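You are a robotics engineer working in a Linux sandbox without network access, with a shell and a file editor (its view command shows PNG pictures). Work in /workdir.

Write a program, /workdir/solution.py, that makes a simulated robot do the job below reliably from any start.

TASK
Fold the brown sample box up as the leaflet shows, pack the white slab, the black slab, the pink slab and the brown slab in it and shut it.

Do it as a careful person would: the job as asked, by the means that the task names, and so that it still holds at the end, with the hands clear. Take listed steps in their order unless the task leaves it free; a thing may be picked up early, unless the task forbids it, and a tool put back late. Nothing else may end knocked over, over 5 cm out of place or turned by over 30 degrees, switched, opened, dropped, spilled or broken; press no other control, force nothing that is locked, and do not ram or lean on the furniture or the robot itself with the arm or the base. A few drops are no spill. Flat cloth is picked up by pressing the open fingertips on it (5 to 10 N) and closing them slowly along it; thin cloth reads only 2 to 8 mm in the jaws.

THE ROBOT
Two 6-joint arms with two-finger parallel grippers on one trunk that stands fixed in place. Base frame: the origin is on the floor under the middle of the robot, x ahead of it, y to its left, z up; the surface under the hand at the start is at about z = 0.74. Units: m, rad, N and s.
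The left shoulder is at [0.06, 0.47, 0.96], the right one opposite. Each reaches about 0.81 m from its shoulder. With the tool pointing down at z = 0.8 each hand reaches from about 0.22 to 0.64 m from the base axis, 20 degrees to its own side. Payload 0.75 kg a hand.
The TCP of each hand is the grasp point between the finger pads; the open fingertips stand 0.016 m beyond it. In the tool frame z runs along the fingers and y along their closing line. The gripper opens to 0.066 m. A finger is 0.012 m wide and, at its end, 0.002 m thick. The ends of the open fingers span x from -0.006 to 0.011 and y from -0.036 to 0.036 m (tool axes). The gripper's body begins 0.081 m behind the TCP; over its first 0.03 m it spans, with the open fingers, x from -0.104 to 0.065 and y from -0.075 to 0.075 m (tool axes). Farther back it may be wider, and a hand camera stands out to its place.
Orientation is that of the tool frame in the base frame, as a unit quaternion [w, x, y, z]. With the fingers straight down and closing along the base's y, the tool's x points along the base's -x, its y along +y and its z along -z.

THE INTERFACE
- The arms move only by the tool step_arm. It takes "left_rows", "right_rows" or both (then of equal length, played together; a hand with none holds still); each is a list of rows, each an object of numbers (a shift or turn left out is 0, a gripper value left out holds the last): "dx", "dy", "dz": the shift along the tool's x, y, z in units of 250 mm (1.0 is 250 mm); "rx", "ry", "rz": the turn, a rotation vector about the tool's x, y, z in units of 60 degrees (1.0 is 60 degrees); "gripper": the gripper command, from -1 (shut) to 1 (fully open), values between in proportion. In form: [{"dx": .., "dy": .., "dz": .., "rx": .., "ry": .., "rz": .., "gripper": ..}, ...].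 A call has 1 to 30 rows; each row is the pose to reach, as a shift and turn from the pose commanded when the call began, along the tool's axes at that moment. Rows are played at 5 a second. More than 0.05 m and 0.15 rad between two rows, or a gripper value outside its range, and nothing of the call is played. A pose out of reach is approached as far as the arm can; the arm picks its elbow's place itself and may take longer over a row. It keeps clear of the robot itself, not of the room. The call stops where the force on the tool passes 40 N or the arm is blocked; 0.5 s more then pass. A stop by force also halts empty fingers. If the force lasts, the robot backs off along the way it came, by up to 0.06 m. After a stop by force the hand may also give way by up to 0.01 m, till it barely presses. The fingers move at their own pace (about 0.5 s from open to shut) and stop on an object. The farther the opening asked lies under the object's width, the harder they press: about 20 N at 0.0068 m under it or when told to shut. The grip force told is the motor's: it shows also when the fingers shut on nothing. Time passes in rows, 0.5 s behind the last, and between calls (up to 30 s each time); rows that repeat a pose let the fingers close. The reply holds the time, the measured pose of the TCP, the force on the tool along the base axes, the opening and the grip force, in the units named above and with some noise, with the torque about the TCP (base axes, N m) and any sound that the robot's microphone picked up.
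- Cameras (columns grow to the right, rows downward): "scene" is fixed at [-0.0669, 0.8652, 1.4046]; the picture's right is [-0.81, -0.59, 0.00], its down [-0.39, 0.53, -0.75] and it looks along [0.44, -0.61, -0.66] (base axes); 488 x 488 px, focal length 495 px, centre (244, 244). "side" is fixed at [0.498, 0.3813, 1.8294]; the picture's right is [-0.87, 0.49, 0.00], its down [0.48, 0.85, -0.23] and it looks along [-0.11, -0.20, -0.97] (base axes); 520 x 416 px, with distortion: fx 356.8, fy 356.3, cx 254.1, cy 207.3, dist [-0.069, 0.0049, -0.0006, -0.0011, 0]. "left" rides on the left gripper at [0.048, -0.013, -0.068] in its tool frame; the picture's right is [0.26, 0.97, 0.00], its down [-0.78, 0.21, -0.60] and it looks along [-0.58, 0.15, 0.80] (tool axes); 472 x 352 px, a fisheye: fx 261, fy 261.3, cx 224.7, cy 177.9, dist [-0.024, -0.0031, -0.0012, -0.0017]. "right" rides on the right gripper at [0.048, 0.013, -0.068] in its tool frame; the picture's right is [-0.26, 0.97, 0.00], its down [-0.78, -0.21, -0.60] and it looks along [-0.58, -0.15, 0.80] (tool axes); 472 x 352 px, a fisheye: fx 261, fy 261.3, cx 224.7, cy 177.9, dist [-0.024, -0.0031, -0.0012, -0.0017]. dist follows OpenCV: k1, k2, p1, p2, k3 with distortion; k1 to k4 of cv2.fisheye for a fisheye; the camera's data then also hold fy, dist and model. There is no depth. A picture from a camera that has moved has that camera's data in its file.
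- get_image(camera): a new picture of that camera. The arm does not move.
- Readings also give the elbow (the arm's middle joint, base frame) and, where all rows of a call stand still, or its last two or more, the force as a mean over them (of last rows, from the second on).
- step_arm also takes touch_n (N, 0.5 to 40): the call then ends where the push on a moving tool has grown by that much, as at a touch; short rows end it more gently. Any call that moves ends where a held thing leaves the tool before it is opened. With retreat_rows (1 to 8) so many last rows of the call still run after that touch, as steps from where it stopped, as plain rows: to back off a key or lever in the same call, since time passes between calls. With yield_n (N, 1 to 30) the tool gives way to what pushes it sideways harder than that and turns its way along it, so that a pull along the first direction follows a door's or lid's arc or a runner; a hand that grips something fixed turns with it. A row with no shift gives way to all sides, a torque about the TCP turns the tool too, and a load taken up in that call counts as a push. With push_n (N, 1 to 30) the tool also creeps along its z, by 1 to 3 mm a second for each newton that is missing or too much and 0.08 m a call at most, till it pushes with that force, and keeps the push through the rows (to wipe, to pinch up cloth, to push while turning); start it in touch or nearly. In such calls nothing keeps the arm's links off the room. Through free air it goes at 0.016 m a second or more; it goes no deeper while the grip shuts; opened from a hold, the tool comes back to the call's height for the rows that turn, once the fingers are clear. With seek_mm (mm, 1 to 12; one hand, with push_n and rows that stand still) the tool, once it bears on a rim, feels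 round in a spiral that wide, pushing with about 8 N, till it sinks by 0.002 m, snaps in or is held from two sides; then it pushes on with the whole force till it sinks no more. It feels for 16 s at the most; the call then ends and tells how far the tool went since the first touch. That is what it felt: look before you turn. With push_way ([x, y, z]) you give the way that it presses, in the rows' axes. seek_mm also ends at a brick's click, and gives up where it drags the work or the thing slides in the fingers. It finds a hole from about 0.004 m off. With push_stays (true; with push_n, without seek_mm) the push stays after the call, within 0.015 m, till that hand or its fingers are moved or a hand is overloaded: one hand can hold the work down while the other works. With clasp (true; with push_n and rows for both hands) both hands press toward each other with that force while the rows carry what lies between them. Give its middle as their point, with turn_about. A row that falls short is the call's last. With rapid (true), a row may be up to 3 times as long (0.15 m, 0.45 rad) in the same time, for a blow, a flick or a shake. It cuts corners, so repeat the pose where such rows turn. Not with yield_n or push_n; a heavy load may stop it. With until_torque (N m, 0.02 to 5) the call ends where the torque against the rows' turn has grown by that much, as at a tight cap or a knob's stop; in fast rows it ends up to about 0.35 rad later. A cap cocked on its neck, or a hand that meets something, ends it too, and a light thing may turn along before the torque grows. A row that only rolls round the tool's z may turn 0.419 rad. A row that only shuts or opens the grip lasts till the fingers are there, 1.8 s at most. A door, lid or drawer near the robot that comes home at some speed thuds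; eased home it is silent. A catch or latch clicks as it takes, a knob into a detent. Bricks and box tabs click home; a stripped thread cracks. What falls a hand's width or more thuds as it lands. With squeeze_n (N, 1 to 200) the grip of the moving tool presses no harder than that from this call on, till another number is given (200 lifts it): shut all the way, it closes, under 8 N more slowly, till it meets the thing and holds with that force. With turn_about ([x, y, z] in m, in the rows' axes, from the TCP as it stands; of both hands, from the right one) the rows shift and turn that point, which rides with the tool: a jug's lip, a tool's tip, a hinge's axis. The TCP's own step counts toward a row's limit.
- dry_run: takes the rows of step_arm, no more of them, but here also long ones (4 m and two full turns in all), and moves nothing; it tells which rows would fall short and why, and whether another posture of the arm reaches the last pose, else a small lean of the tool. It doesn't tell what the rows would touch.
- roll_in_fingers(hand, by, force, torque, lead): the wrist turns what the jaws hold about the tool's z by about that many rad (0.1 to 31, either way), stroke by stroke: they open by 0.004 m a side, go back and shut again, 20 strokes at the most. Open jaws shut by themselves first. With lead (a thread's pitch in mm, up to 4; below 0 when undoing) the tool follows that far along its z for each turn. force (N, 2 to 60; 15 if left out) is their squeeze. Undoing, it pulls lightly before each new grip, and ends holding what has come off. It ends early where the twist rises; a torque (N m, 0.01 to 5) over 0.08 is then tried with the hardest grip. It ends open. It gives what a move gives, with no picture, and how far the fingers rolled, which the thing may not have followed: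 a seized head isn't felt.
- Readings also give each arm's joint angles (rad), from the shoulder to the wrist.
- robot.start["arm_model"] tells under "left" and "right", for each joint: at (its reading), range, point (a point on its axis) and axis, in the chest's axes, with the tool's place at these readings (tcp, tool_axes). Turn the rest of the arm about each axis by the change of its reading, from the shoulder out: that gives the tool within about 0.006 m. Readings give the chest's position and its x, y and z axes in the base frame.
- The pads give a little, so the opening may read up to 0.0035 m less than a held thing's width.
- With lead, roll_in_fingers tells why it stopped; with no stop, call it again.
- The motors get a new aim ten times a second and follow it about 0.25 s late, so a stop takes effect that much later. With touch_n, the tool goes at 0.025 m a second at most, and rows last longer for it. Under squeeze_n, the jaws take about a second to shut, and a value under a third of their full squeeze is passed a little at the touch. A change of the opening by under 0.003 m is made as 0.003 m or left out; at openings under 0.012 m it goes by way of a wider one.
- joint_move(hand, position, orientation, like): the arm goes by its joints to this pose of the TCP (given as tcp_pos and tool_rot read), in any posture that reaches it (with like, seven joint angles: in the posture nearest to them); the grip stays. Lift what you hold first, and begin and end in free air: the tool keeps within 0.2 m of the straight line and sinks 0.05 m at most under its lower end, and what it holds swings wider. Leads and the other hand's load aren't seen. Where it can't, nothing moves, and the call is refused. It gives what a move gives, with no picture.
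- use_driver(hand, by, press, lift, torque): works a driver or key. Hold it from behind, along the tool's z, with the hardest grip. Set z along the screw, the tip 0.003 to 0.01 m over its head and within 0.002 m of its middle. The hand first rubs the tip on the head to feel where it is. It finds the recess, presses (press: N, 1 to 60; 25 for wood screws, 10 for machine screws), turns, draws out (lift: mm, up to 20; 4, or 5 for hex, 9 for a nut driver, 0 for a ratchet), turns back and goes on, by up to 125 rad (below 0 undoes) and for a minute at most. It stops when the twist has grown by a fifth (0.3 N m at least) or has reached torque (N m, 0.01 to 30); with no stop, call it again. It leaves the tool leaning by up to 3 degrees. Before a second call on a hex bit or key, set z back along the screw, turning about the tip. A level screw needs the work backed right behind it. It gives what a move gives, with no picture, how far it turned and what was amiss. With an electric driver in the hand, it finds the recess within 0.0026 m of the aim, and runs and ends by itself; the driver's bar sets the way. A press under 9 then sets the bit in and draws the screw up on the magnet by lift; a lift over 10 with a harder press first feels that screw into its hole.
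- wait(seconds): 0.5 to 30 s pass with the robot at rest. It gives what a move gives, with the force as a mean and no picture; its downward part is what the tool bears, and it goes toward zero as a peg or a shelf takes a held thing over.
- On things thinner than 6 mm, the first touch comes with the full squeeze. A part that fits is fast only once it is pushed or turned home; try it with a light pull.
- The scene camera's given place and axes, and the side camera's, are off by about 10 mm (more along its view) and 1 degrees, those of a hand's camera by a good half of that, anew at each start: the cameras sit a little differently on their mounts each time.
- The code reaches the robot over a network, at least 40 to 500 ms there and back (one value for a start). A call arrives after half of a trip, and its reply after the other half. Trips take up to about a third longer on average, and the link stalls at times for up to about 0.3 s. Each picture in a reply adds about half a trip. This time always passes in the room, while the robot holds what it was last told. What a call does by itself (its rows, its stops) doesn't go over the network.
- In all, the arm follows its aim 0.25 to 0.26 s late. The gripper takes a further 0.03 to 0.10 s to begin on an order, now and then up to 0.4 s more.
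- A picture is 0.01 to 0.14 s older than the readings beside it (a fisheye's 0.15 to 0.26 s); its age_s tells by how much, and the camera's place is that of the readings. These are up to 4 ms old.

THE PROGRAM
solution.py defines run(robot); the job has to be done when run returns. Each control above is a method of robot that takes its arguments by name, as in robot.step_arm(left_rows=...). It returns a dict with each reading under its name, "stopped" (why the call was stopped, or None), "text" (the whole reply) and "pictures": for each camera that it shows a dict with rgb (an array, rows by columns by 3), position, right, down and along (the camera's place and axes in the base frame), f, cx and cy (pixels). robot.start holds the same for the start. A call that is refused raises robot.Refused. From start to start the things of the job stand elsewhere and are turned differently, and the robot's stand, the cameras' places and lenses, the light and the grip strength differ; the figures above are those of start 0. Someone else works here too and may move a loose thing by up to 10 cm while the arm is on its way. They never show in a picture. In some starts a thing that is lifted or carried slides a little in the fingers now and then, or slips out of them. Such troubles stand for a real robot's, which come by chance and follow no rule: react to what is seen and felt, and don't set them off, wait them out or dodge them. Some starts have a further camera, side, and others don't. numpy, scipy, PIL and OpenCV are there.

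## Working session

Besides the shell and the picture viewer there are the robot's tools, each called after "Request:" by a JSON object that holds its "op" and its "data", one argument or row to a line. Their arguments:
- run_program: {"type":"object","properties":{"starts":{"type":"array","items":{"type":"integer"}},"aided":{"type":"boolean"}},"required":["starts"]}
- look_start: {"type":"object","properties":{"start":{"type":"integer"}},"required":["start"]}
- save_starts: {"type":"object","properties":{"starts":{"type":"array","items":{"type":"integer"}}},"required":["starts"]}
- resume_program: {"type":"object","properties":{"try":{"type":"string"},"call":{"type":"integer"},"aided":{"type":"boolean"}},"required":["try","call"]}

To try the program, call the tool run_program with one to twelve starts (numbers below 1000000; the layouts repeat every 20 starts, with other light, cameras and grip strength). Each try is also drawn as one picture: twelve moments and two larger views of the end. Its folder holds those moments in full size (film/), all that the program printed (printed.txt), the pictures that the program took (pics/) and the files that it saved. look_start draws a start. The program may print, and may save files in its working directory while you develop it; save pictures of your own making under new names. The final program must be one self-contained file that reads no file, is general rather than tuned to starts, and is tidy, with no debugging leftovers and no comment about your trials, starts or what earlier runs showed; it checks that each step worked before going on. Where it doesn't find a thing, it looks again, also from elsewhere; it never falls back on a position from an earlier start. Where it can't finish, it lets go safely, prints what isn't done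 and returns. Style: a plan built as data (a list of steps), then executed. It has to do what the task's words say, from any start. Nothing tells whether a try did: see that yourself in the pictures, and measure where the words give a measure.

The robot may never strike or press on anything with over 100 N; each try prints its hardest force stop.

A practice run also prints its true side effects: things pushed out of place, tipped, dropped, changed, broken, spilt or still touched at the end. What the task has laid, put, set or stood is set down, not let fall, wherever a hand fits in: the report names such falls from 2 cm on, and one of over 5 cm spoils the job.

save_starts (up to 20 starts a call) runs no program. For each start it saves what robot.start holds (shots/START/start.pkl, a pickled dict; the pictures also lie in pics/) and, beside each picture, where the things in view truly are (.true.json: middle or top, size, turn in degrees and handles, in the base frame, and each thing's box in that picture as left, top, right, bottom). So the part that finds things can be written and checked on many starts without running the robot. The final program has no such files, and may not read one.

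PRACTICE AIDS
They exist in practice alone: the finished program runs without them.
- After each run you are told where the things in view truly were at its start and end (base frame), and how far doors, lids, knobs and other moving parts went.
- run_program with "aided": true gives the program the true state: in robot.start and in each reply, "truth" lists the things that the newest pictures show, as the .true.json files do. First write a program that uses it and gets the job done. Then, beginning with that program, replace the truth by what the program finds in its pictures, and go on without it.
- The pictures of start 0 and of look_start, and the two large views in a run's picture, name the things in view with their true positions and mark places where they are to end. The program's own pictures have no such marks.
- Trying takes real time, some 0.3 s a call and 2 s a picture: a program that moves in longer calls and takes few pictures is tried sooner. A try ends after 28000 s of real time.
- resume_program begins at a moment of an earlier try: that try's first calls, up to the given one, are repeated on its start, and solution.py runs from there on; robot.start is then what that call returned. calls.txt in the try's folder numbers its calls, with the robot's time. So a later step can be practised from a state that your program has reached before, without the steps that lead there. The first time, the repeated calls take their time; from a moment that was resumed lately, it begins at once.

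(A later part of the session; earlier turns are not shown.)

Request:
{"op": "run_program", "data": {
  "starts": [11,4,2,7],
  "aided": true
}}

```text
start 11: the program ran to its end; ended at 1140 s after 520 calls; force stops 0; side effects: none; picture: runs/050_start11/film.png
truly, at the start (base frame, m): brown sample box middle [0.375, 0.269, 0.741], turned 1.0 degrees; white slab middle [0.456, -0.212, 0.759], turned 10.0 degrees; brown sample box inside top [0.375, 0.271, 0.743], turned 1.0 degrees; black slab middle [0.545, -0.199, 0.759], turned 5.0 degrees; pink slab middle [0.441, -0.108, 0.759], turned 7.0 degrees; brown slab middle [0.53, -0.095, 0.759], turned 12.0 degrees; sample job board middle [0.493, -0.154, 0.744], turned 8.0 degrees; brown sample box inner wall middle [0.379, 0.09, 0.741], turned to 0.0 degrees (shut 90.0, open 0.0); brown sample box front wall middle [0.378, 0.147, 0.741], turned to -0.0 degrees (shut 90.0, open 0.0); brown sample box left side middle [0.257, 0.266, 0.741], turned to 0.0 degrees (shut 90.0, open 0.0); brown sample box wall top middle [0.378, 0.118, 0.741], turned to -0.0 degrees (shut 90.0, open 0.0); brown sample box left front ear middle [0.261, 0.144, 0.741], turned to -0.0 degrees (shut 90.0, open 0.0); brown sample box right side middle [0.492, 0.272, 0.741], turned to 0.0 degrees (shut 90.0, open 0.0); brown sample box right front ear middle [0.495, 0.15, 0.741], turned to -0.0 degrees (shut 90.0, open 0.0); brown sample box back wall middle [0.371, 0.391, 0.741], turned to -0.0 degrees (shut 90.0, open 0.0); brown sample box left back ear middle [0.255, 0.388, 0.741], turned to 0.0 degrees (shut 90.0, open 0.0)
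truly, at the end (base frame, m): brown sample box middle [0.365, 0.366, 0.742], turned -3.0 degrees; white slab middle [0.456, -0.212, 0.759], turned 10.0 degrees; brown sample box inside top [0.365, 0.368, 0.743], turned -3.0 degrees; black slab middle [0.545, -0.199, 0.759], turned 5.0 degrees; pink slab middle [0.441, -0.108, 0.759], turned 7.0 degrees; brown slab middle [0.53, -0.095, 0.759], turned 12.0 degrees; brown sample box right front ear middle [0.427, 0.265, 0.772], turned to 82.5 degrees (shut 90.0, open 0.0); brown sample box inner wall middle [0.357, 0.216, 0.792], turned to 1.4 degrees (shut 90.0, open 0.0); brown sample box wall top middle [0.357, 0.222, 0.765], turned to 54.1 degrees (shut 90.0, open 0.0); brown sample box front wall middle [0.358, 0.246, 0.751], turned to 22.7 degrees (shut 90.0, open 0.0); brown sample box right side middle [0.461, 0.361, 0.767], turned to 79.9 degrees (shut 90.0, open 0.0); brown sample box left front ear middle [0.29, 0.274, 0.773], turned to 84.0 degrees (shut 90.0, open 0.0); brown sample box right back ear middle [0.439, 0.459, 0.772], turned to 81.8 degrees (shut 90.0, open 0.0); brown sample box left side middle [0.267, 0.372, 0.766], turned to 75.6 degrees (shut 90.0, open 0.0); brown sample box left back ear middle [0.3, 0.466, 0.773], turned to 83.6 degrees (shut 90.0, open 0.0); brown sample box back wall middle [0.372, 0.488, 0.742], turned to 0.0 degrees (shut 90.0, open 0.0)
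truly, parts that move: brown sample box inner wall turns from 90 (shut) to 0 (open) degrees: 0 at the start, 0 to 10.1 on the way, 1.4 at the end; brown sample box front wall turns from 90 (shut) to 0 (open) degrees: -0 at the start, -0 to 77.1 on the way, 22.7 at the end; brown sample box left side turns from 90 (shut) to 0 (open) degrees: 0 at the start, 0 to 84.1 on the way, 75.6 at the end; brown sample box wall top turns from 90 (shut) to 0 (open) degrees: -0 at the start, -0 to 101.3 on the way, 54.1 at the end; brown sample box left front ear turns from 90 (shut) to 0 (open) degrees: -0 at the start, -1.3 to 160.2 on the way, 84 at the end; brown sample box right side turns from 90 (shut) to 0 (open) degrees: 0 at the start, 0 to 122.9 on the way, 79.9 at the end; brown sample box right front ear turns from 90 (shut) to 0 (open) degrees: -0 at the start, -3.3 to 159.2 on the way, 82.5 at the end; brown sample box back wall turns from 90 (shut) to 0 (open) degrees: -0 at the start, -2.7 to 1.6 on the way, 0 at the end
Trouble at 'raise the front wall': @405 the left hand's jaws stand at 0.0 mm
Trouble at 'raise the front wall': @425 the left hand's jaws stand at 0.0 mm
Trouble at 'raise the front wall': @462 the left hand's jaws stand at 0.0 mm
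Trouble at 'raise the front wall': @482 the left hand's jaws stand at 0.0 mm
Trouble at 'raise the front wall': @519 the left hand's jaws stand at 0.0 mm
STOPPED could not raise the front wall
520 calls 1196 s

start 4: the program ran to its end; ended at 600 s after 365 calls; force stops 1, the hardest at 52 N; side effects: none; picture: runs/050_start4/film.png
truly, at the start (base frame, m): brown sample box middle [0.288, 0.194, 0.741], turned -6.0 degrees; white slab middle [0.42, -0.112, 0.759], turned 173.0 degrees; brown sample box inside top [0.288, 0.196, 0.743], turned -6.0 degrees; black slab middle [0.331, -0.098, 0.759], turned 168.0 degrees; pink slab middle [0.404, -0.216, 0.759], turned 170.0 degrees; brown slab middle [0.315, -0.202, 0.759], turned 175.0 degrees; sample job board middle [0.368, -0.157, 0.744], turned 171.0 degrees; brown sample box front wall middle [0.276, 0.073, 0.741], turned to -0.0 degrees (shut 90.0, open 0.0); brown sample box right front ear middle [0.393, 0.061, 0.741], turned to -0.0 degrees (shut 90.0, open 0.0); brown sample box right side middle [0.405, 0.183, 0.741], turned to 0.0 degrees (shut 90.0, open 0.0); brown sample box wall top middle [0.273, 0.044, 0.741], turned to -0.0 degrees (shut 90.0, open 0.0); brown sample box inner wall middle [0.27, 0.016, 0.741], turned to 0.0 degrees (shut 90.0, open 0.0); brown sample box left front ear middle [0.16, 0.084, 0.741], turned to -0.0 degrees (shut 90.0, open 0.0); brown sample box left side middle [0.172, 0.206, 0.741], turned to -0.0 degrees (shut 90.0, open 0.0); brown sample box back wall middle [0.3, 0.316, 0.741], turned to -0.0 degrees (shut 90.0, open 0.0); brown sample box right back ear middle [0.417, 0.304, 0.741], turned to 0.0 degrees (shut 90.0, open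 0.0)
truly, at the end (base frame, m): brown sample box middle [0.405, 0.32, 0.742], turned -1.0 degrees; white slab middle [0.42, -0.112, 0.759], turned 173.0 degrees; brown sample box inside top [0.405, 0.322, 0.743], turned -1.0 degrees; black slab middle [0.331, -0.098, 0.759], turned 168.0 degrees; pink slab middle [0.404, -0.216, 0.759], turned 170.0 degrees; brown slab middle [0.315, -0.202, 0.759], turned 175.0 degrees; brown sample box right front ear middle [0.501, 0.195, 0.766], turned to -1.2 degrees (shut 90.0, open 0.0); brown sample box right side middle [0.503, 0.318, 0.766], turned to 74.0 degrees (shut 90.0, open 0.0); brown sample box front wall middle [0.402, 0.198, 0.742], turned to 0.1 degrees (shut 90.0, open 0.0); brown sample box wall top middle [0.401, 0.169, 0.742], turned to 0.0 degrees (shut 90.0, open 0.0); brown sample box inner wall middle [0.4, 0.141, 0.742], turned to 0.0 degrees (shut 90.0, open 0.0); brown sample box right back ear middle [0.507, 0.44, 0.766], turned to -1.2 degrees (shut 90.0, open 0.0); brown sample box left front ear middle [0.286, 0.201, 0.75], turned to 0.5 degrees (shut 90.0, open 0.0); brown sample box left side middle [0.289, 0.323, 0.75], turned to 19.3 degrees (shut 90.0, open 0.0); brown sample box back wall middle [0.408, 0.443, 0.741], turned to -0.0 degrees (shut 90.0, open 0.0); box leaflet middle [0.742, 0.215, 0.873], turned -86.0 degrees
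truly, parts that move: brown sample box front wall turns from 90 (shut) to 0 (open) degrees: -0 at the start, -0 to 0.7 on the way, 0.1 at the end; brown sample box right front ear turns from 90 (shut) to 0 (open) degrees: -0 at the start, -1.3 to -0 on the way, -1.2 at the end; brown sample box right side turns from 90 (shut) to 0 (open) degrees: 0 at the start, 0 to 123.8 on the way, 74 at the end; brown sample box wall top turns from 90 (shut) to 0 (open) degrees: -0 at the start, -0 to -0 on the way, 0 at the end; brown sample box inner wall turns from 90 (shut) to 0 (open) degrees: 0 at the start, 0 to 0 on the way, 0 at the end; brown sample box left front ear turns from 90 (shut) to 0 (open) degrees: -0 at the start, -0 to 0.6 on the way, 0.5 at the end; brown sample box left side turns from 90 (shut) to 0 (open) degrees: -0 at the start, -0.1 to 47.9 on the way, 19.3 at the end; brown sample box back wall turns from 90 (shut) to 0 (open) degrees: -0 at the start, -0.5 to 1 on the way, -0 at the end
Trouble at 'lift the far side': @43 the left hand's jaws stand at 0.0 mm
Trouble at 'lift the far side': @65 the left hand's jaws stand at 0.0 mm
Trouble at 'lift the far side': @87 the left hand's jaws stand at 0.0 mm
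Trouble at 'lift the far side': @109 the left hand's jaws stand at 0.0 mm
Trouble at 'lift the far side': @131 the left hand's jaws stand at 0.0 mm
Trouble at 'lift the near side': @220 at 52 N (the readings are from after the stop); the commanded pose is now the measured one
Trouble at 'lift the near side': @243 ow 4 (left hand): the held thing left the tool; the commanded pose is now the measured one
Trouble at 'bend the near side up': @279 the left hand has no room to work there
Trouble at 'bend the near side up': @296 the left hand has no room to work there
Trouble at 'bend the near side up': @313 the left hand has no room to work there
Trouble at 'bend the near side up': @330 the left hand has no room to work there
Trouble at 'bend the near side up': @347 the left hand has no room to work there
Trouble at 'bend the near side up': @364 the left hand has no room to work there
STOPPED could not bend the near side up
365 calls 640 s

start 2: the program ran to its end; ended at 1126 s after 641 calls; force stops 0; side effects: none; picture: runs/050_start2/film.png
truly, at the start (base frame, m): brown sample box middle [0.391, 0.263, 0.741], turned -1.0 degrees; white slab middle [0.495, -0.043, 0.759], turned -133.0 degrees; brown sample box inside top [0.391, 0.265, 0.743], turned -1.0 degrees; black slab middle [0.431, -0.106, 0.759], turned -138.0 degrees; pink slab middle [0.569, -0.117, 0.759], turned -136.0 degrees; brown slab middle [0.506, -0.18, 0.759], turned -131.0 degrees; brown sample box left front ear middle [0.272, 0.142, 0.741], turned to -0.0 degrees (shut 90.0, open 0.0); brown sample box front wall middle [0.389, 0.141, 0.741], turned to -0.0 degrees (shut 90.0, open 0.0); brown sample box wall top middle [0.389, 0.112, 0.741], turned to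 -0.0 degrees (shut 90.0, open 0.0); brown sample box inner wall middle [0.389, 0.084, 0.741], turned to 0.0 degrees (shut 90.0, open 0.0); brown sample box left side middle [0.274, 0.265, 0.741], turned to 0.0 degrees (shut 90.0, open 0.0); brown sample box right front ear middle [0.506, 0.139, 0.741], turned to -0.0 degrees (shut 90.0, open 0.0); sample job board middle [0.5, -0.111, 0.744], turned -135.0 degrees; brown sample box right side middle [0.508, 0.262, 0.741], turned to 0.0 degrees (shut 90.0, open 0.0); brown sample box left back ear middle [0.275, 0.387, 0.741], turned to 0.0 degrees (shut 90.0, open 0.0); brown sample box back wall middle [0.392, 0.386, 0.741], turned to -0.0 degrees (shut 90.0, open 0.0)
truly, at the end (base frame, m): brown sample box middle [0.362, 0.373, 0.742], turned -3.0 degrees; white slab middle [0.495, -0.043, 0.759], turned -133.0 degrees; brown sample box inside top [0.362, 0.375, 0.743], turned -3.0 degrees; black slab middle [0.431, -0.106, 0.759], turned -138.0 degrees; pink slab middle [0.569, -0.117, 0.759], turned -136.0 degrees; brown slab middle [0.506, -0.18, 0.759], turned -131.0 degrees; brown sample box right front ear middle [0.425, 0.272, 0.772], turned to 81.1 degrees (shut 90.0, open 0.0); brown sample box inner wall middle [0.354, 0.219, 0.792], turned to -0.4 degrees (shut 90.0, open 0.0); brown sample box wall top middle [0.354, 0.229, 0.765], turned to 47.2 degrees (shut 90.0, open 0.0); brown sample box front wall middle [0.356, 0.253, 0.752], turned to 23.3 degrees (shut 90.0, open 0.0); brown sample box right side middle [0.458, 0.368, 0.767], turned to 79.5 degrees (shut 90.0, open 0.0); brown sample box left front ear middle [0.285, 0.274, 0.773], turned to 69.1 degrees (shut 90.0, open 0.0); brown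 sample box right back ear middle [0.436, 0.467, 0.772], turned to 80.9 degrees (shut 90.0, open 0.0); brown sample box left side middle [0.264, 0.379, 0.766], turned to 75.0 degrees (shut 90.0, open 0.0); box leaflet middle [0.712, 0.29, 0.873], turned -102.0 degrees; brown sample box left back ear middle [0.297, 0.474, 0.773], turned to 82.4 degrees (shut 90.0, open 0.0)
truly, parts that move: brown sample box left front ear turns from 90 (shut) to 0 (open) degrees: -0 at the start, -1.3 to 158.3 on the way, 69.1 at the end; brown sample box front wall turns from 90 (shut) to 0 (open) degrees: -0 at the start, -0 to 80.8 on the way, 23.3 at the end; brown sample box wall top turns from 90 (shut) to 0 (open) degrees: -0 at the start, -0.2 to 99.7 on the way, 47.2 at the end; brown sample box inner wall turns from 90 (shut) to 0 (open) degrees: 0 at the start, -2.1 to 10 on the way, -0.4 at the end; brown sample box left side turns from 90 (shut) to 0 (open) degrees: 0 at the start, 0 to 79.6 on the way, 75 at the end; brown sample box right front ear turns from 90 (shut) to 0 (open) degrees: -0 at the start, -1.9 to 160.3 on the way, 81.1 at the end; brown sample box right side turns from 90 (shut) to 0 (open) degrees: 0 at the start, 0 to 124.7 on the way, 79.5 at the end; brown sample box left back ear turns from 90 (shut) to 0 (open) degrees: 0 at the start, -1.9 to 161.1 on the way, 82.4 at the end
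Trouble at 'fold the wall top over': @278 the left hand's jaws stand at 0.0 mm
Trouble at 'raise the front wall': @529 the left hand's jaws stand at 0.0 mm
Trouble at 'raise the front wall': @566 the left hand's jaws stand at 0.0 mm
Trouble at 'raise the front wall': @603 the left hand's jaws stand at 0.0 mm
Trouble at 'raise the front wall': @640 the left hand's jaws stand at 0.0 mm
STOPPED could not raise the front wall
641 calls 1251 s

start 7: the program ran to its end; ended at 1062 s after 584 calls; force stops 0; side effects: none; picture: runs/050_start7/film.png
truly, at the start (base frame, m): brown sample box middle [0.316, 0.169, 0.741], turned 10.0 degrees; white slab middle [0.497, -0.215, 0.759], turned 113.0 degrees; brown sample box inside top [0.315, 0.171, 0.743], turned 10.0 degrees; black slab middle [0.465, -0.132, 0.759], turned 108.0 degrees; pink slab middle [0.399, -0.253, 0.759], turned 110.0 degrees; brown slab middle [0.367, -0.17, 0.759], turned 115.0 degrees; brown sample box right side middle [0.431, 0.19, 0.741], turned to 0.0 degrees (shut 90.0, open 0.0); brown sample box right front ear middle [0.453, 0.069, 0.741], turned to -0.0 degrees (shut 90.0, open 0.0); brown sample box front wall middle [0.338, 0.049, 0.741], turned to -0.0 degrees (shut 90.0, open 0.0); brown sample box wall top middle [0.343, 0.02, 0.741], turned to -0.0 degrees (shut 90.0, open 0.0); brown sample box right back ear middle [0.409, 0.31, 0.741], turned to 0.0 degrees (shut 90.0, open 0.0); brown sample box back wall middle [0.294, 0.289, 0.741], turned to -0.0 degrees (shut 90.0, open 0.0); brown sample box inner wall middle [0.348, -0.008, 0.741], turned to 0.0 degrees (shut 90.0, open 0.0); brown sample box left side middle [0.201, 0.148, 0.741], turned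 to 0.0 degrees (shut 90.0, open 0.0); brown sample box left front ear middle [0.223, 0.027, 0.741], turned to -0.0 degrees (shut 90.0, open 0.0); brown sample box left back ear middle [0.179, 0.268, 0.741], turned to 0.0 degrees (shut 90.0, open 0.0)
truly, at the end (base frame, m): brown sample box middle [0.36, 0.376, 0.742], turned -4.0 degrees; white slab middle [0.497, -0.215, 0.759], turned 113.0 degrees; brown sample box inside top [0.36, 0.378, 0.743], turned -4.0 degrees; black slab middle [0.465, -0.132, 0.759], turned 108.0 degrees; pink slab middle [0.399, -0.253, 0.759], turned 110.0 degrees; brown slab middle [0.367, -0.17, 0.759], turned 115.0 degrees; brown sample box right front ear middle [0.421, 0.274, 0.772], turned to 81.9 degrees (shut 90.0, open 0.0); brown sample box inner wall middle [0.35, 0.228, 0.795], turned to 1.5 degrees (shut 90.0, open 0.0); brown sample box wall top middle [0.351, 0.233, 0.767], turned to 54.6 degrees (shut 90.0, open 0.0); brown sample box front wall middle [0.352, 0.256, 0.752], turned to 25.3 degrees (shut 90.0, open 0.0); brown sample box right side middle [0.456, 0.37, 0.767], turned to 79.8 degrees (shut 90.0, open 0.0); brown sample box left front ear middle [0.284, 0.283, 0.773], turned to 81.7 degrees (shut 90.0, open 0.0); brown sample box left side middle [0.262, 0.382, 0.766], turned to 75.6 degrees (shut 90.0, open 0.0); brown sample box right back ear middle [0.435, 0.47, 0.772], turned to 79.5 degrees (shut 90.0, open 0.0); brown sample box left back ear middle [0.296, 0.477, 0.773], turned to 82.1 degrees (shut 90.0, open 0.0); sample job board middle [0.432, -0.192, 0.744], turned 111.0 degrees
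truly, parts that move: brown sample box right side turns from 90 (shut) to 0 (open) degrees: 0 at the start, 0 to 124.3 on the way, 79.8 at the end; brown sample box right front ear turns from 90 (shut) to 0 (open) degrees: -0 at the start, -3.7 to 160.5 on the way, 81.9 at the end; brown sample box front wall turns from 90 (shut) to 0 (open) degrees: -0 at the start, -0 to 90.1 on the way, 25.3 at the end; brown sample box wall top turns from 90 (shut) to 0 (open) degrees: -0 at the start, -0 to 99.9 on the way, 54.6 at the end; brown sample box right back ear turns from 90 (shut) to 0 (open) degrees: 0 at the start, -1.3 to 157.3 on the way, 79.5 at the end; brown sample box back wall turns from 90 (shut) to 0 (open) degrees: -0 at the start, -2.8 to 0.7 on the way, -0 at the end; brown sample box inner wall turns from 90 (shut) to 0 (open) degrees: 0 at the start, 0 to 12.7 on the way, 1.5 at the end; brown sample box left side turns from 90 (shut) to 0 (open) degrees: 0 at the start, 0 to 83.8 on the way, 75.6 at the end
Trouble at 'fold the far side up': @78 ow 4 (left hand): the held thing left the tool; the commanded pose is now the measured one
Trouble at 'fold the far side up': @98 ow 4 (left hand): the held thing left the tool; the commanded pose is now the measured one
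Trouble at 'fold the far side up': @118 ow 6 (left hand): the held thing left the tool; the commanded pose is now the measured one
Trouble at 'raise the front wall': @452 the left hand's jaws stand at 0.0 mm
Trouble at 'raise the front wall': @472 the left hand's jaws stand at 0.0 mm
Trouble at 'raise the front wall': @509 the left hand's jaws stand at 0.0 mm
Trouble at 'raise the front wall': @546 the left hand's jaws stand at 0.0 mm
Trouble at 'raise the front wall': @583 the left hand's jaws stand at 0.0 mm
STOPPED could not raise the front wall
584 calls 1162 s
```

```bash
cd /workdir/runs; cut -c1-150 050_start11/log.txt | head -190
```

```text
calib 0.96 [ -0.2  -1.1   2.7  31.9  28.4 -11.6   0.1  -0.4  -0.7  -6.8 -11.5] efforts 2.4 50.2 | box 375,269 y1 
== lift the far side (mark 21, 32 s)
  standoff#2 True [-0.4  1.3 -0. ] | box 375,269 y1 
  . e[ 0  1 -1] F[ 4  0 14] g54.0 | box 374,269 y2 
  . e[ 1  0 -1] F[ 6  0 12] g44.4 | box 378,270 y1 
  . e[ 0 -1 -1] F[3 0 7] g44.4 | box 376,267 y1 t2 S+=48 
  . e[ 1 -1 -1] F[  8  -2 -13] g50.4 | box 375,267 y1 S+=20 
  survey#3 q0.95 S+21 d[0 0 0]  | box 375,267 y1 
== bend the far side up (mark 40, 64 s)
  standoff#4 True [ 1.8 -0.9 -0.1] | box 375,267 y1 
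  . e[1 1 0] F[4 0 5] g50.4 | box 375,267 y1 
  . e[-1  0  1] F[14 -5 -5] g7.0 | box 358,266 y1 t1 S+=59 
  . e[ 0 -1  3] F[-17   6   6] g1.8 | box 374,266 y1 S+=67 
  . e[-1  0 -2] F[-1  0 -7] g35.8 | box 371,267 y0 S+=42 
  survey#5 q0.96 S+45 d[1 0 0]  | box 371,267 y0 
== fold the far side up (mark 58, 112 s)
  standoff#6 True [ 0.5  1.  -0. ] | box 371,267 y0 
  . e[0 1 1] F[ 3 -2  5] g35.8 | box 371,267 y0 
  . e[-1  1  1] F[12 -5 -5] g4.2 | box 367,267 y0 t1 S+=75 
  . e[-1 -1  0] F[15 -6 -6] g4.4 | box 369,320 y1 t1 
  . e[ 0  0 -1] F[-14   5   2] g1.8 | box 376,325 y0 t1 
  . e[0 0 1] F[-15   4   3] g1.8 | box 375,326 y0 t1 
  . e[0 0 0] F[-16   3   3] g1.8 | box 376,327 y-1 t1 
  . e[0 0 0] F[-15   4   2] g1.8 | box 376,328 y0 t1 
  . e[ 0 -2  1] F[-18   5   2] g1.8 | box 417,325 y0 t1 
  . e[-1 -2  0] F[-2 -1 -8] g29.8 | box 417,325 y0 
  survey#7 q0.96 S+77 d[ 1  0 -1]  | box 417,325 y0 
== lift the near side (mark 88, 276 s)
  standoff#8 True [-0.3 -0.1 -0.2] | box 417,325 y0 
  . e[1 0 2] F[ 1  0 25] g53.2 | box 417,325 y0 
  . e[1 0 0] F[-2  1 13] g44.4 | box 416,325 y0 
  . e[ 1  0 -1] F[-12  -1   5] g44.4 | box 417,325 y0 t3 S-=48 
  . e[-1  1 -1] F[-9  0 -1] g50.4 | box 417,325 y0 S-=20 
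  survey#9 q0.93 S-20 d[ 0  0 -1]  | box 417,325 y0 
== bend the near side up (mark 107, 312 s)
  standoff#10 True [-0.2 -0.4  0.1] | box 417,325 y0 
  . e[ 0 -1  1] F[ 3 -4  6] g51.0 | box 417,325 y0 
  . e[ 2 -1  0] F[-6  5  3] g6.2 | box 432,320 y-2 t1 S-=64 
  . e[0 0 0] F[ 6 -6 -4] g1.8 | box 418,327 y1 S-=68 
  . e[1 0 0] F[  0   1 -10] g35.8 | box 418,326 y1 S-=53 
  survey#11 q0.95 S-54 d[-1  0 -1]  | box 418,326 y1 
== fold the near side up (mark 124, 357 s)
  standoff#12 True [ 0.  -0.1  0.2] | box 418,326 y1 
  . e[ 0 -1  1] F[ 1 -2  6] g29.8 | box 418,326 y1 
  . e[-1 -1  0] F[-10   4   3] g1.8 | box 417,327 y1 S-=84 
  . e[ 0 -1 -1] F[ 9 -5 -3] g1.8 | box 417,328 y0 
  . e[ 0  1 -1] F[10 -5 -8] g1.8 | box 417,329 y0 S-=78 
  . e[0 0 0] F[11 -5 -8] g1.8 | box 417,329 y0 
  . e[1 0 0] F[11 -4 -7] g1.8 | box 418,329 y0 
  . e[0 1 0] F[ 9 -5 -7] g1.8 | box 417,331 y0 
  . e[ 0 -1  0] F[-10   4   3] g1.8 | box 435,338 y0 
  . e[ 1 -1 -1] F[10 -5 -8] g29.8 | box 435,338 y0 
  survey#13 q0.97 S-75 d[ 0  0 -1]  | box 435,338 y0 
== fold the near front ear in (mark 146, 431 s)
  standoff#14 True [-0.5 -1.  -0. ] | box 435,338 y0 
  . e[ 0  1 -1] F[-7  8  4] g25.2 | box 435,338 y0 
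  . e[ 1  0 -1] F[-8  7  6] g1.8 | box 435,338 y0 
  . e[0 1 0] F[10 -5 -6] g1.8 | box 429,341 y2 FE-=160 
  . e[0 1 0] F[-8  9  3] g1.8 | box 429,342 y2 S-=75 FE-=87 
  . e[0 1 0] F[-8  9  4] g1.8 | box 429,341 y2 
  . e[0 1 0] F[10 -7 -7] g19.8 | box 429,341 y2 
  survey#15 q0.96 FE-83 d[1 0 0]  | box 429,341 y2 
== fold the near back ear in (mark 165, 480 s)
  standoff#16 True [-1.1  0.2 -0.1] | box 429,341 y2 
  . e[0 0 0] F[-9  0  6] g25.2 | box 429,341 y2 
  . e[ 0 -1  0] F[-8 -1  4] g1.8 | box 430,341 y2 
  . e[1 0 1] F[ 9 -3 -5] g1.8 | box 425,338 y0 BE-=160 
  . e[0 0 1] F[11 -3 -7] g1.8 | box 425,338 y0 BE-=88 
  . e[1 0 0] F[12 -1 -5] g1.8 | box 378,327 y0 BE-=90 
  . e[1 0 0] F[  0   0 -12] g19.8 | box 377,327 y0 BE-=85 
  survey#17 q0.93 BE-85 d[0 0 0]  | box 377,327 y0 
== fold the far front ear in (mark 184, 528 s)
  standoff#18 True [ 0.7 -0.5  0.3] | box 377,327 y0 
  . e[0 0 0] F[ 4 -2  4] g25.6 | box 377,327 y0 
  . e[ 0 -1 -1] F[ 9 -3  8] g1.8 | box 377,327 y0 FE+=-3 
  . e[-1  0  0] F[-14   5   3] g1.8 | box 384,329 y-3 S+=78 FE-=85 FE+=159 
  . e[-1  2  0] F[-13   8   2] g1.8 | box 383,333 y-2 FE+=87 
  . e[-1  1 -1] F[16 -7 -6] g1.8 | box 381,332 y-3 
  . e[-1  0 -2] F[-1  0 -8] g19.8 | box 380,332 y-3 FE+=84 
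  survey#19 q0.96 FE+85 d[ 1 -1 -1]  | box 380,332 y-3 
== fold the far back ear in (mark 203, 574 s)
  standoff#20 True [-0.6  0.7 -0. ] | box 380,332 y-3 
  . e[0 1 0] F[ 4 -1  5] g24.6 | box 380,332 y-3 
  . e[ 1  1 -1] F[6 0 7] g1.8 | box 380,332 y-3 
  . e[1 0 1] F[-14   4   5] g1.8 | box 389,325 y1 BE+=159 
  . e[ 0 -1  0] F[14 -2 -7] g1.8 | box 388,323 y1 BE+=86 
  . e[ 0 -1  0] F[14 -2 -5] g1.8 | box 379,331 y5 BE+=82 
  . e[ 0  0 -3] F[-1  1 -8] g19.8 | box 379,331 y5 
  survey#21 q0.94 BE+80 d[ 0  0 -1]  | box 379,331 y5 
== lift the front wall (mark 222, 623 s)
  standoff#22 True [ 1.1  0.1 -0. ] | box 379,331 y5 
  . e[0 1 0] F[4 0 5] g25.2 | box 379,331 y5 
  . e[-1  0 -1] F[-6  2  6] g1.8 | box 378,331 y5 
  . e[-1 -1 -1] F[16 -5 -7] g1.8 | box 364,343 y-2 
  . e[ 0 -2 -1] F[-1  0 -8] g19.8 | box 364,344 y-3 
  survey#23 q0.94  d[0 0 0]  | box 364,344 y-3 
  standoff#24 True [ 0.5 -0.7 -0.3] | box 364,344 y-3 
  . e[0 0 1] F[ 3 -2  6] g25.2 | box 364,344 y-3 
  . e[0 0 0] F[0 0 8] g1.8 | box 364,344 y-3 
  . e[0 0 0] F[-6 14 12] g1.8 | box 361,305 y-2 t55 F=55 B=-3 
  . e[0 0 0] F[  7 -10   0] g2.0 | box 341,364 y10 FE-=75 F=24 B=0 
  . e[-1 -1  0] F[  7 -10   0] g2.0 | box 342,366 y10 
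  . e[-1  0 -1] F[  1   1 -10] g20.0 | box 342,366 y10 
  survey#25 q0.58 F41 d[13 -8 -7] F+17 S++7 FE-+6 BE-+7 | box 342,366 y10 
  find#26 [ 3.8  0.8 -1.1] | box 342,366 y10 
  survey#27 q0.92 F23 d[ 0  1 -1] FE-+10 | box 342,366 y10 
== raise the front wall (mark 271, 713 s)
  standoff#28 True [ 1.1  0.2 -0.1] | box 342,366 y10 
  . e[ 0 -1  0] F[5 1 5] g25.0 | box 342,366 y10 
  . e[ 0  0 -1] F[-1  2  6] g1.8 | box 342,366 y10 
  . e[1 0 0] F[-14   5   2] g1.8 | box 365,345 y-3 
  . e[ 0 -1 -2] F[-2  0 -9] g19.8 | box 365,345 y-3 
  survey#29 q0.95  d[1 1 0] BE++4 FE-+12 | box 365,345 y-3 
  standoff#30 True [ 0.4 -0.4 -0.3] | box 365,345 y-3 
  . e[ 0 -2  3] F[  8 -14  -7] g35.0 | box 365,345 y-3 
  . e[0 0 1] F[ 6 -9 -7] g3.6 | box 365,349 y-3 t2 F=31 R=4 
  . e[0 0 0] F[10 -8 -5] g4.6 | box 367,363 y-3 FE-=85 FE+=86 F=77 R=9 I=4 
  . e[1 0 0] F[-8 13  4] g2.0 | box 366,347 y-2 t1 FE+=83 F=43 R=2 
  . e[0 0 0] F[ 11 -14  -8] g2.0 | box 364,348 y-3 
  . e[-1  0 -1] F[-9 16  3] g20.0 | box 364,348 y-3 F=36 
  survey#31 q0.92 F35 d[0 1 0]  | box 364,348 y-3 
== fold the wall top over (mark 307, 792 s)
  standoff#32 True [0.8 0.1 0.4] | box 364,348 y-3 
  . e[-1 -1  0] F[ 10 -17  -8] g20.4 | box 364,348 y-3 
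  . e[0 0 1] F[ 3 -5 -2] g2.2 | box 364,347 y-3 
  . e[-2 -1  0] F[ 8 -9  0] g2.2 | box 362,348 y-3 F=64 R=25 
  . e[-1 -1 -1] F[-6  0 17] g2.4 | box 363,349 y-3 FE-=98 FE+=91 F=67 R=89 
  . e[-1  1  0] F[-10   8   3] g2.0 | box 361,351 y-2 FE-=85 FE+=83 F=44 R=50 
  . e[ 0 -1 -2] F[ -1   0 -10] g20.0 | box 360,353 y-2 F=37 R=46 
  survey#33 q0.93 R52 F39 d[ 1  0 -1] R+6 I-9 | box 360,353 y-2 
== fold the inner wall down (mark 326, 843 s)
  standoff#34 True [ 0.1 -0.9  0.3] | box 360,353 y-2 
  . e[ 0 -1  1] F[ 1 -2  6] g23.8 | box 360,353 y-2 
  . e[ 0 -1  0] F[ 3 -4  6] g1.8 | box 359,354 y-2 
  . e[ 1  0 -1] F[ 4 -2  5] g1.8 | box 360,358 y-2 F=60 R=74 
  . e[ -7   5 -12] F[ 6 -3 -5] g1.8 | box 358,409 y-5 F=43 R=84 I=7 
  . e[ -6   1 -10] F[-10  -1  14] g2.0 | box 357,409 y-3 S-=80 S+=83 FE-=104 FE+=97 F=48 R=101 I=10 
  . e[-2  1 -6] F[  7   2 -10] g14.4 | box 359,411 y-3 S-=77 S+=80 FE-=89 FE+=85 R=98 I=7 
  . e[-4  1 -6] F[-8  7  2] g35.0 | box 358,446 y-2 FE-=85 F=33 R=55 I=2 
  . e[-5  1 -7] F[-7  6  3] g13.0 | box 358,448 y-2 
  . e[-3  1 -5] F[ 3 -2  6] g13.0 | box 359,453 y-2 F=36 
  . e[-4  4 -6] F[ 2  0 -8] g58.0 | box 359,453 y-2 
  . e[-5  4 -6] F[-6  5  6] g32.0 | box 359,450 y-2 F=25 
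  . e[1 0 1] F[-5  4  7] g26.0 | box 361,444 y-2 F=18 
  . e[ 0  2 -1] F[-8  8  3] g2.0 | box 359,429 y-1 R=63 
  . e[-2  0 -3] F[10 -7 -1] g2.0 | box 361,428 y-3 F=10 R=86 
  . e[-2  0 -4] F[ 3 -4  7] g21.6 | box 359,439 y-2 F=1 R=74 
  . e[ 0 -1  0] F[ -1   0 -10] g40.0 | box 359,447 y-2 F=14 R=54 
  survey#35 q0.55 F78 R49 I77 d[  1 -54   0] F+64 R-6 I+75 S++5 S-+14 BE-+6 | box 359,447 y-2 
  find#36 [-6.  -2.9 -1.7] | box 359,447 y-2 
  survey#37 q0.93 F18 R69 I-19 d[1 0 0] R+15 I-20 | box 359,447 y-2 
== raise the front wall (mark 368, 944 s)
  standoff#38 True [ 0.3 -0.   0.1] | box 359,447 y-2 
  . e[2 0 1] F[ 3 -1  5] g25.2 | box 359,447 y-2 
  . e[1 0 0] F[0 0 7] g1.8 | box 359,447 y-2 
  . e[0 2 0] F[-14   5   3] g1.8 | box 365,348 y-3 
  . e[0 0 0] F[-1  0 -9] g19.8 | box 365,348 y-3 
  survey#39 q0.92  d[ 0  0 -1] R+22 I-24 | box 365,348 y-3 
  standoff#40 True [ 1.8 -1.4  0.2] | box 365,348 y-3 
  . e[ 0 -3  3] F[  9 -20  -6] g34.6 | box 365,348 y-3 
  . e[ 0 -1  0] F[ 10 -18  -7] g0.0 | box 365,352 y-3 F=21 
  . e[1 0 0] F[-10  18   4] g20.0 | box 366,359 y-3 
  find#41 [ 0.8  7.7 -1.6] | box 366,359 y-3 
  survey#42 q0.92 F22 d[ 0  0 -1] R+22 I-23 | box 366,359 y-3 
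  FAILED the left hand's jaws stand at 0.0 mm
== raise the front wall (mark 405, 1008 s)
  standoff#43 True [ 0.8 -1.2  0.4] | box 366,359 y-3 
  . e[ 0 -4  3] F[  9 -17  -6] g35.6 | box 366,370 y-3 
  . e[-1 -2  0] F[ 10 -15  -8] g0.0 | box 366,373 y-3 
  . e[1 1 0] F[-10  15   3] g20.0 | box 366,381 y-3 
  find#44 [ 1.1  3.3 -1.5] | box 366,381 y-3 
  survey#45 q0.91 F22 d[1 1 0] R+19 I-21 | box 366,381 y-3 
  FAILED the left hand's jaws stand at 0.0 mm
== raise the front wall (mark 425, 1043 s)
  standoff#46 True [ 0.2 -0.   0. ] | box 366,381 y-3 
  . e[1 1 1] F[ 3 -1  5] g25.2 | box 366,381 y-3 
  . e[0 1 0] F[-5  2  6] g1.8 | box 365,381 y-3 
  . e[-1  1  0] F[-14   4   3] g1.8 | box 364,346 y-3 
  . e[ 0  1 -1] F[-1 -1 -8] g19.8 | box 364,346 y-3 
  survey#47 q0.91  d[ 1  0 -1] R+23 I-22 | box 364,346 y-3 
  standoff#48 True [2.2 0.7 0.8] | box 364,346 y-3 
  . e[ 0 -4  3] F[ 11 -18  -7] g35.8 | box 364,352 y-3 
  . e[ 1 -1  0] F[ 10 -14  -9] g0.0 | box 365,358 y-3 
  . e[2 1 1] F[-10  17   4] g20.0 | box 365,366 y-3 
  find#49 [ 1.9  0.4 -1.4] | box 365,366 y-3 
  survey#50 q0.91 F23 d[ 1  1 -1] R+17 I-21 | box 365,366 y-3 
  FAILED the left hand's jaws stand at 0.0 mm
== raise the front wall (mark 462, 1105 s)
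  standoff#51 True [ 0.4 -2.8  0.3] | box 365,366 y-3 
  . e[ 0 -4  3] F[  9 -17  -6] g34.8 | box 366,378 y-3 
```

```bash
cd /workdir/runs; for s in 2 7; do echo "#### $s"; awk '/== lift the front wall/{p=1} p{print} /== fold the inner/{q=1} q&&/survey/{exit}' 050_start$s/log.txt | grep -v standoff | cut -c1-130; done
```

```text
#### 2
== lift the front wall (mark 222, 560 s)
  . e[0 0 1] F[ 3 -1  5] g25.5 | box 377,334 y6 
  . e[0 0 1] F[-7  3  5] g1.8 | box 378,334 y6 
  . e[ 1 -1  1] F[14 -4 -5] g1.8 | box 361,347 y-2 
  . e[-1 -1 -1] F[-1 -1 -7] g19.8 | box 361,347 y-2 
  survey#23 q0.96  d[1 0 0]  | box 361,347 y-2 
  . e[0 0 1] F[ 2 -3  5] g25.2 | box 361,347 y-2 
  . e[1 1 1] F[ 2 -2 11] g1.8 | box 361,348 y-2 
  . e[1 0 1] F[-5 13 16] g2.1 | box 359,309 y-1 t54 F=54 B=-3 
  . e[0 0 1] F[ 7 -9  0] g2.1 | box 342,364 y9 FE-=70 F=23 B=0 
  . e[ 0 -1  1] F[ 6 -8  0] g2.1 | box 341,365 y9 
  . e[ 0  0 -2] F[ 0  2 -9] g20.1 | box 342,366 y9 
  survey#25 q0.64 F40 d[13 -6 -6] F+16 S++7 BE++6 S--8 FE-+6 BE-+4 | box 342,366 y9 
== fold the wall top over (mark 258, 615 s)
  . e[-1  0  0] F[ 10 -16  -8] g20.7 | box 342,366 y9 F=17 
  . e[0 0 0] F[ 10 -15  -8] g0.0 | box 342,366 y9 
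  . e[-1  1  0] F[-9 16  4] g20.1 | box 342,366 y9 
  find#27 [ 7.7 -3.4  0.5] | box 342,366 y9 
  survey#28 q0.97 R3 F17 d[ 0 -1 -1] I-5 FE-+8 | box 342,366 y9 
  FAILED the left hand's jaws stand at 0.0 mm
== lift the front wall (mark 278, 644 s)
  . e[1 1 0] F[3 0 5] g25.2 | box 342,366 y9 
  . e[1 1 0] F[-5  2  5] g1.8 | box 342,366 y9 
  . e[-1  1  0] F[-12   4   3] g1.8 | box 360,349 y-2 
  . e[-1  0  0] F[ 0  0 -7] g19.8 | box 360,348 y-2 
  survey#30 q0.98  d[2 0 0] R+5 I-6 FE-+7 | box 360,348 y-2 
  . e[0 0 0] F[ 2 -2  5] g24.9 | box 360,348 y-2 
  . e[-1  0 -2] F[ 4 -3  9] g1.8 | box 360,348 y-2 
  . e[ 0  2 -1] F[-11  14  12] g2.1 | box 359,308 y-2 t55 S-=72 FE-=75 F=54 B=-3 
  . e[ 2 -1  3] F[11 -8 -3] g2.1 | box 423,379 y-31 t2 FE+=54 F=19 B=2 
  . e[3 0 3] F[12 -5 -4] g2.4 | box 421,380 y-32 t2 
  . e[ 1  0 -2] F[ 0  1 -7] g20.1 | box 421,380 y-32 FE+=64 
  survey#32 q0.26 F-4 d[-58 -31  28] F-23 R+5 I-5 FE++28 S-+5 | box 421,380 y-32 
  find#33 [ 1.  -1.1 -0. ] | box 421,380 y-32 
  survey#34 q0.94 F20 d[ 1 -1  0] I-4 FE++11 | box 421,380 y-32 
== raise the front wall (mark 327, 727 s)
  . e[0 1 0] F[ 2 -1  5] g25.2 | box 421,380 y-32 
  . e[ 0  1 -1] F[0 1 5] g1.8 | box 420,380 y-31 
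  . e[0 0 0] F[14 -5 -6] g1.8 | box 361,351 y-3 
  . e[ 0  0 -1] F[-1  0 -7] g19.8 | box 361,351 y-3 
  survey#36 q0.96  d[ 1  0 -1] I-5 FE++4 | box 361,351 y-3 
  . e[-1 -6  4] F[  8 -17  -4] g35.7 | box 361,351 y-3 
  . e[-1  0  0] F[  7 -11  -6] g2.7 | box 361,356 y-3 t2 F=31 R=4 I=4 
  . e[0 0 0] F[ 9 -6 -4] g3.0 | box 363,377 y-3 t1 FE-=82 FE+=83 F=69 R=13 I=10 
  . e[-1  1  0] F[-8 12  4] g2.7 | box 359,356 y-3 t2 F=38 R=3 I=4 
  . e[0 2 0] F[-8 12  3] g2.7 | box 359,355 y-3 t1 
  . e[0 1 0] F[-9 14  2] g19.5 | box 360,354 y-3 F=31 
  survey#38 q0.94 F30 d[0 1 0] R+5 FE+-10 | box 360,354 y-3 
== raise the front wall (mark 363, 798 s)
  . e[0 0 1] F[  9 -14  -8] g29.1 | box 360,354 y-3 
  . e[ 0 -1  0] F[ 6 -9 -7] g3.3 | box 360,356 y-3 t1 F=37 
  . e[-1 -2  1] F[ 8 -6 -1] g4.8 | box 360,365 y-3 FE-=86 FE+=87 F=81 R=6 
  . e[0 1 0] F[-8 11  4] g2.4 | box 359,357 y-2 FE-=81 FE+=82 F=44 R=1 
  . e[1 2 0] F[-6 12  4] g2.1 | box 359,352 y-3 
  . e[0 1 2] F[-8 14  2] g20.1 | box 359,351 y-3 F=37 
  survey#40 q0.95 F36 d[1 2 0]  | box 359,351 y-3 
== fold the wall top over (mark 382, 840 s)
  . e[0 0 1] F[  9 -14  -8] g20.1 | box 359,351 y-3 
  . e[0 0 0] F[  9 -13  -1] g2.4 | box 359,351 y-3 
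  . e[-2  0  0] F[ 7 -8  1] g2.4 | box 358,352 y-3 F=66 R=23 
  . e[-1 -1  1] F[-9 -3 19] g2.7 | box 360,352 y-3 S-=75 FE-=100 FE+=94 F=71 R=86 I=-0 
  . e[0 0 0] F[-7  7  2] g2.1 | box 358,354 y-2 FE-=81 FE+=82 F=46 R=49 
  . e[ 0 -1 -2] F[ 0  0 -8] g20.1 | box 358,357 y-3 F=38 R=44 
  survey#42 q0.96 R49 F40 d[0 0 0] R+6 I-8 | box 358,357 y-3 
== fold the inner wall down (mark 401, 882 s)
  . e[-2 -1  0] F[ 2 -1  4] g24.3 | box 358,357 y-3 
  . e[-1  0 -1] F[ 0 -3  4] g1.8 | box 358,357 y-3 
  . e[-1  0 -1] F[ 2 -1  4] g1.8 | box 360,361 y-3 F=64 R=71 I=6 
  . e[ -7   6 -12] F[ 6 -2 -4] g1.8 | box 359,413 y-5 F=47 R=82 
  . e[-5  2 -9] F[-8 -1 14] g2.1 | box 359,415 y-4 S-=80 S+=82 FE-=102 FE+=97 R=100 I=10 
  . e[-4  2 -6] F[ 6  2 -6] g14.7 | box 360,416 y-4 FE-=88 FE+=84 R=96 
  . e[-3 -1 -6] F[-8  7  1] g34.8 | box 362,450 y-4 S-=76 FE-=81 F=30 R=56 I=2 
  . e[-4  1 -6] F[-8  6  2] g12.6 | box 362,452 y-4 R=53 
  . e[-3  3 -5] F[ 2 -2  4] g12.9 | box 363,459 y-4 F=36 
  . e[-4  3 -5] F[ 2  0 -7] g58.5 | box 363,459 y-4 
  . e[-5  2 -7] F[-7  5  5] g31.8 | box 362,452 y-4 F=23 
  . e[ 2 -2  2] F[0 0 6] g24.9 | box 365,447 y-3 F=17 
  . e[1 1 1] F[-8  8  4] g2.1 | box 361,433 y-2 R=62 
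  . e[-2  2 -3] F[11 -6  0] g2.1 | box 360,433 y-3 F=9 R=88 
  . e[-4  0 -4] F[-5 -1  8] g21.3 | box 359,446 y-3 F=0 R=72 
  . e[ 0 -1  0] F[-2  0 -8] g39.9 | box 359,453 y-3 F=14 R=53 
  survey#44 q0.46 F54 R28 I33 d[ -1 -68   0] F+40 R-25 I+32 FE++6 S-+14 FE-+8 | box 359,453 y-3 
#### 7
== lift the front wall (mark 282, 653 s)
  . e[1 1 0] F[5 0 4] g25.6 | box 378,333 y7 
  . e[1 1 0] F[-2  1  7] g1.9 | box 378,333 y7 
  . e[1 0 0] F[16 -3 -6] g1.9 | box 359,348 y-2 
  . e[ 1 -1 -2] F[-4  1 -8] g19.7 | box 359,348 y-3 
  survey#32 q0.94  d[0 1 0]  | box 359,348 y-3 
  . e[-1  0  2] F[ 2 -3  6] g24.8 | box 359,348 y-3 
  . e[0 0 1] F[ 0  0 10] g1.9 | box 359,350 y-3 
  . e[ 0 -1  0] F[-6 12 14] g1.9 | box 357,309 y-3 t55 F=55 B=-3 
  . e[ 0 -1  2] F[ 8 -9 -5] g2.1 | box 341,367 y8 FE-=73 F=24 B=0 
  . e[ 1 -1  1] F[ 8 -9 -4] g2.1 | box 341,368 y9 
  . e[ 1 -1 -1] F[-2  2 -9] g19.9 | box 341,368 y8 
  survey#34 q0.75 F27 d[ 4 -3 -2] BE++10 | box 341,368 y8 
== raise the front wall (mark 318, 715 s)
  . e[1 1 1] F[5 1 4] g25.0 | box 341,368 y8 
  . e[-1  2  0] F[-2  1  9] g1.9 | box 342,368 y8 
  . e[1 2 1] F[-14   5   4] g1.9 | box 359,354 y-3 
  . e[ 0 -1 -2] F[-3  2 -8] g19.7 | box 359,354 y-3 
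  survey#36 q0.92  d[1 0 0] FE+-4 | box 359,354 y-3 
  . e[-1 -2  3] F[ 10 -18  -6] g34.9 | box 359,354 y-3 
  . e[ 0 -1  0] F[ 11 -14  -9] g2.1 | box 361,357 y-3 F=37 R=5 
  . e[ 0 -1  2] F[ 8 -6  2] g2.1 | box 360,358 y-3 S-=73 S+=79 FE-=91 FE+=90 F=90 
  . e[0 0 0] F[-9 12  5] g2.1 | box 360,358 y-3 FE-=83 FE+=83 F=43 
  . e[1 2 0] F[-9 14  5] g2.1 | box 359,357 y-3 
  . e[ 2  3 -1] F[-10  16   4] g20.2 | box 359,356 y-3 R=1 
  survey#38 q0.94 F44 d[1 0 0]  | box 359,356 y-3 
== fold the wall top over (mark 354, 784 s)
  . e[ 0 -2  3] F[  8 -12  -4] g19.9 | box 359,356 y-3 
  . e[1 0 3] F[  7 -11   0] g2.1 | box 359,357 y-3 
  . e[-1 -2  1] F[10 -9  3] g2.1 | box 358,359 y-3 F=60 R=21 I=13 
  . e[ 0  0 -2] F[-8  1 18] g2.5 | box 359,361 y-3 S-=76 FE-=96 FE+=88 R=89 I=9 
  . e[0 0 0] F[-9  9  3] g1.9 | box 358,358 y-3 FE-=83 FE+=83 F=42 R=52 I=2 
  . e[-1  0 -1] F[-2  2 -9] g19.7 | box 358,359 y-3 R=45 
  survey#40 q0.94 R47 F42 d[ 1 -1  0]  | box 358,359 y-3 
== fold the inner wall down (mark 373, 827 s)
  . e[0 1 0] F[ 2 -3  4] g23.9 | box 358,359 y-3 
  . e[ 0  2 -1] F[-1  0  4] g1.9 | box 358,360 y-3 
  . e[0 0 0] F[ 4 -1  4] g1.9 | box 360,362 y-3 t1 F=67 R=69 I=5 
  . e[ -7   5 -12] F[ 9 -3 -4] g1.9 | box 357,415 y-5 F=48 R=81 
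  . e[-6  2 -9] F[-11   1  14] g1.9 | box 357,418 y-4 S-=80 S+=83 FE-=101 FE+=95 R=99 I=10 
  . e[-3  2 -6] F[ 8  1 -8] g14.3 | box 358,419 y-4 S-=77 FE-=88 FE+=83 R=95 I=7 
  . e[-2 -4 -3] F[-8  5  7] g37.2 | box 358,421 y-4 S+=80 FE-=84 F=40 R=100 
  . e[-3  1 -6] F[-6  6  4] g13.2 | box 359,451 y-4 F=36 R=55 I=2 
  . e[-3  2 -5] F[ 3 -2  5] g13.2 | box 360,452 y-4 F=41 
  . e[-4  3 -6] F[-1  1 -7] g58.2 | box 360,452 y-4 
  . e[-5  2 -6] F[-6  5  4] g32.1 | box 360,450 y-4 F=26 
  . e[1 0 1] F[-3  3  6] g25.2 | box 362,446 y-3 F=18 
  . e[0 1 0] F[-10   9   4] g2.1 | box 360,435 y-3 R=62 
  . e[-1  1 -3] F[12 -7 -1] g2.1 | box 361,435 y-4 F=10 R=86 
  . e[-2  1 -4] F[ 5 -3  5] g21.0 | box 360,448 y-4 F=1 R=73 
  . e[-1 -1 -2] F[-4  1 -8] g40.3 | box 360,455 y-3 F=16 R=54 
  survey#42 q0.55 F77 R32 I64 d[ -4 -51   0] F+61 R-23 I+63 S++5 FE++6 S-+14 | box 360,455 y-3 
```

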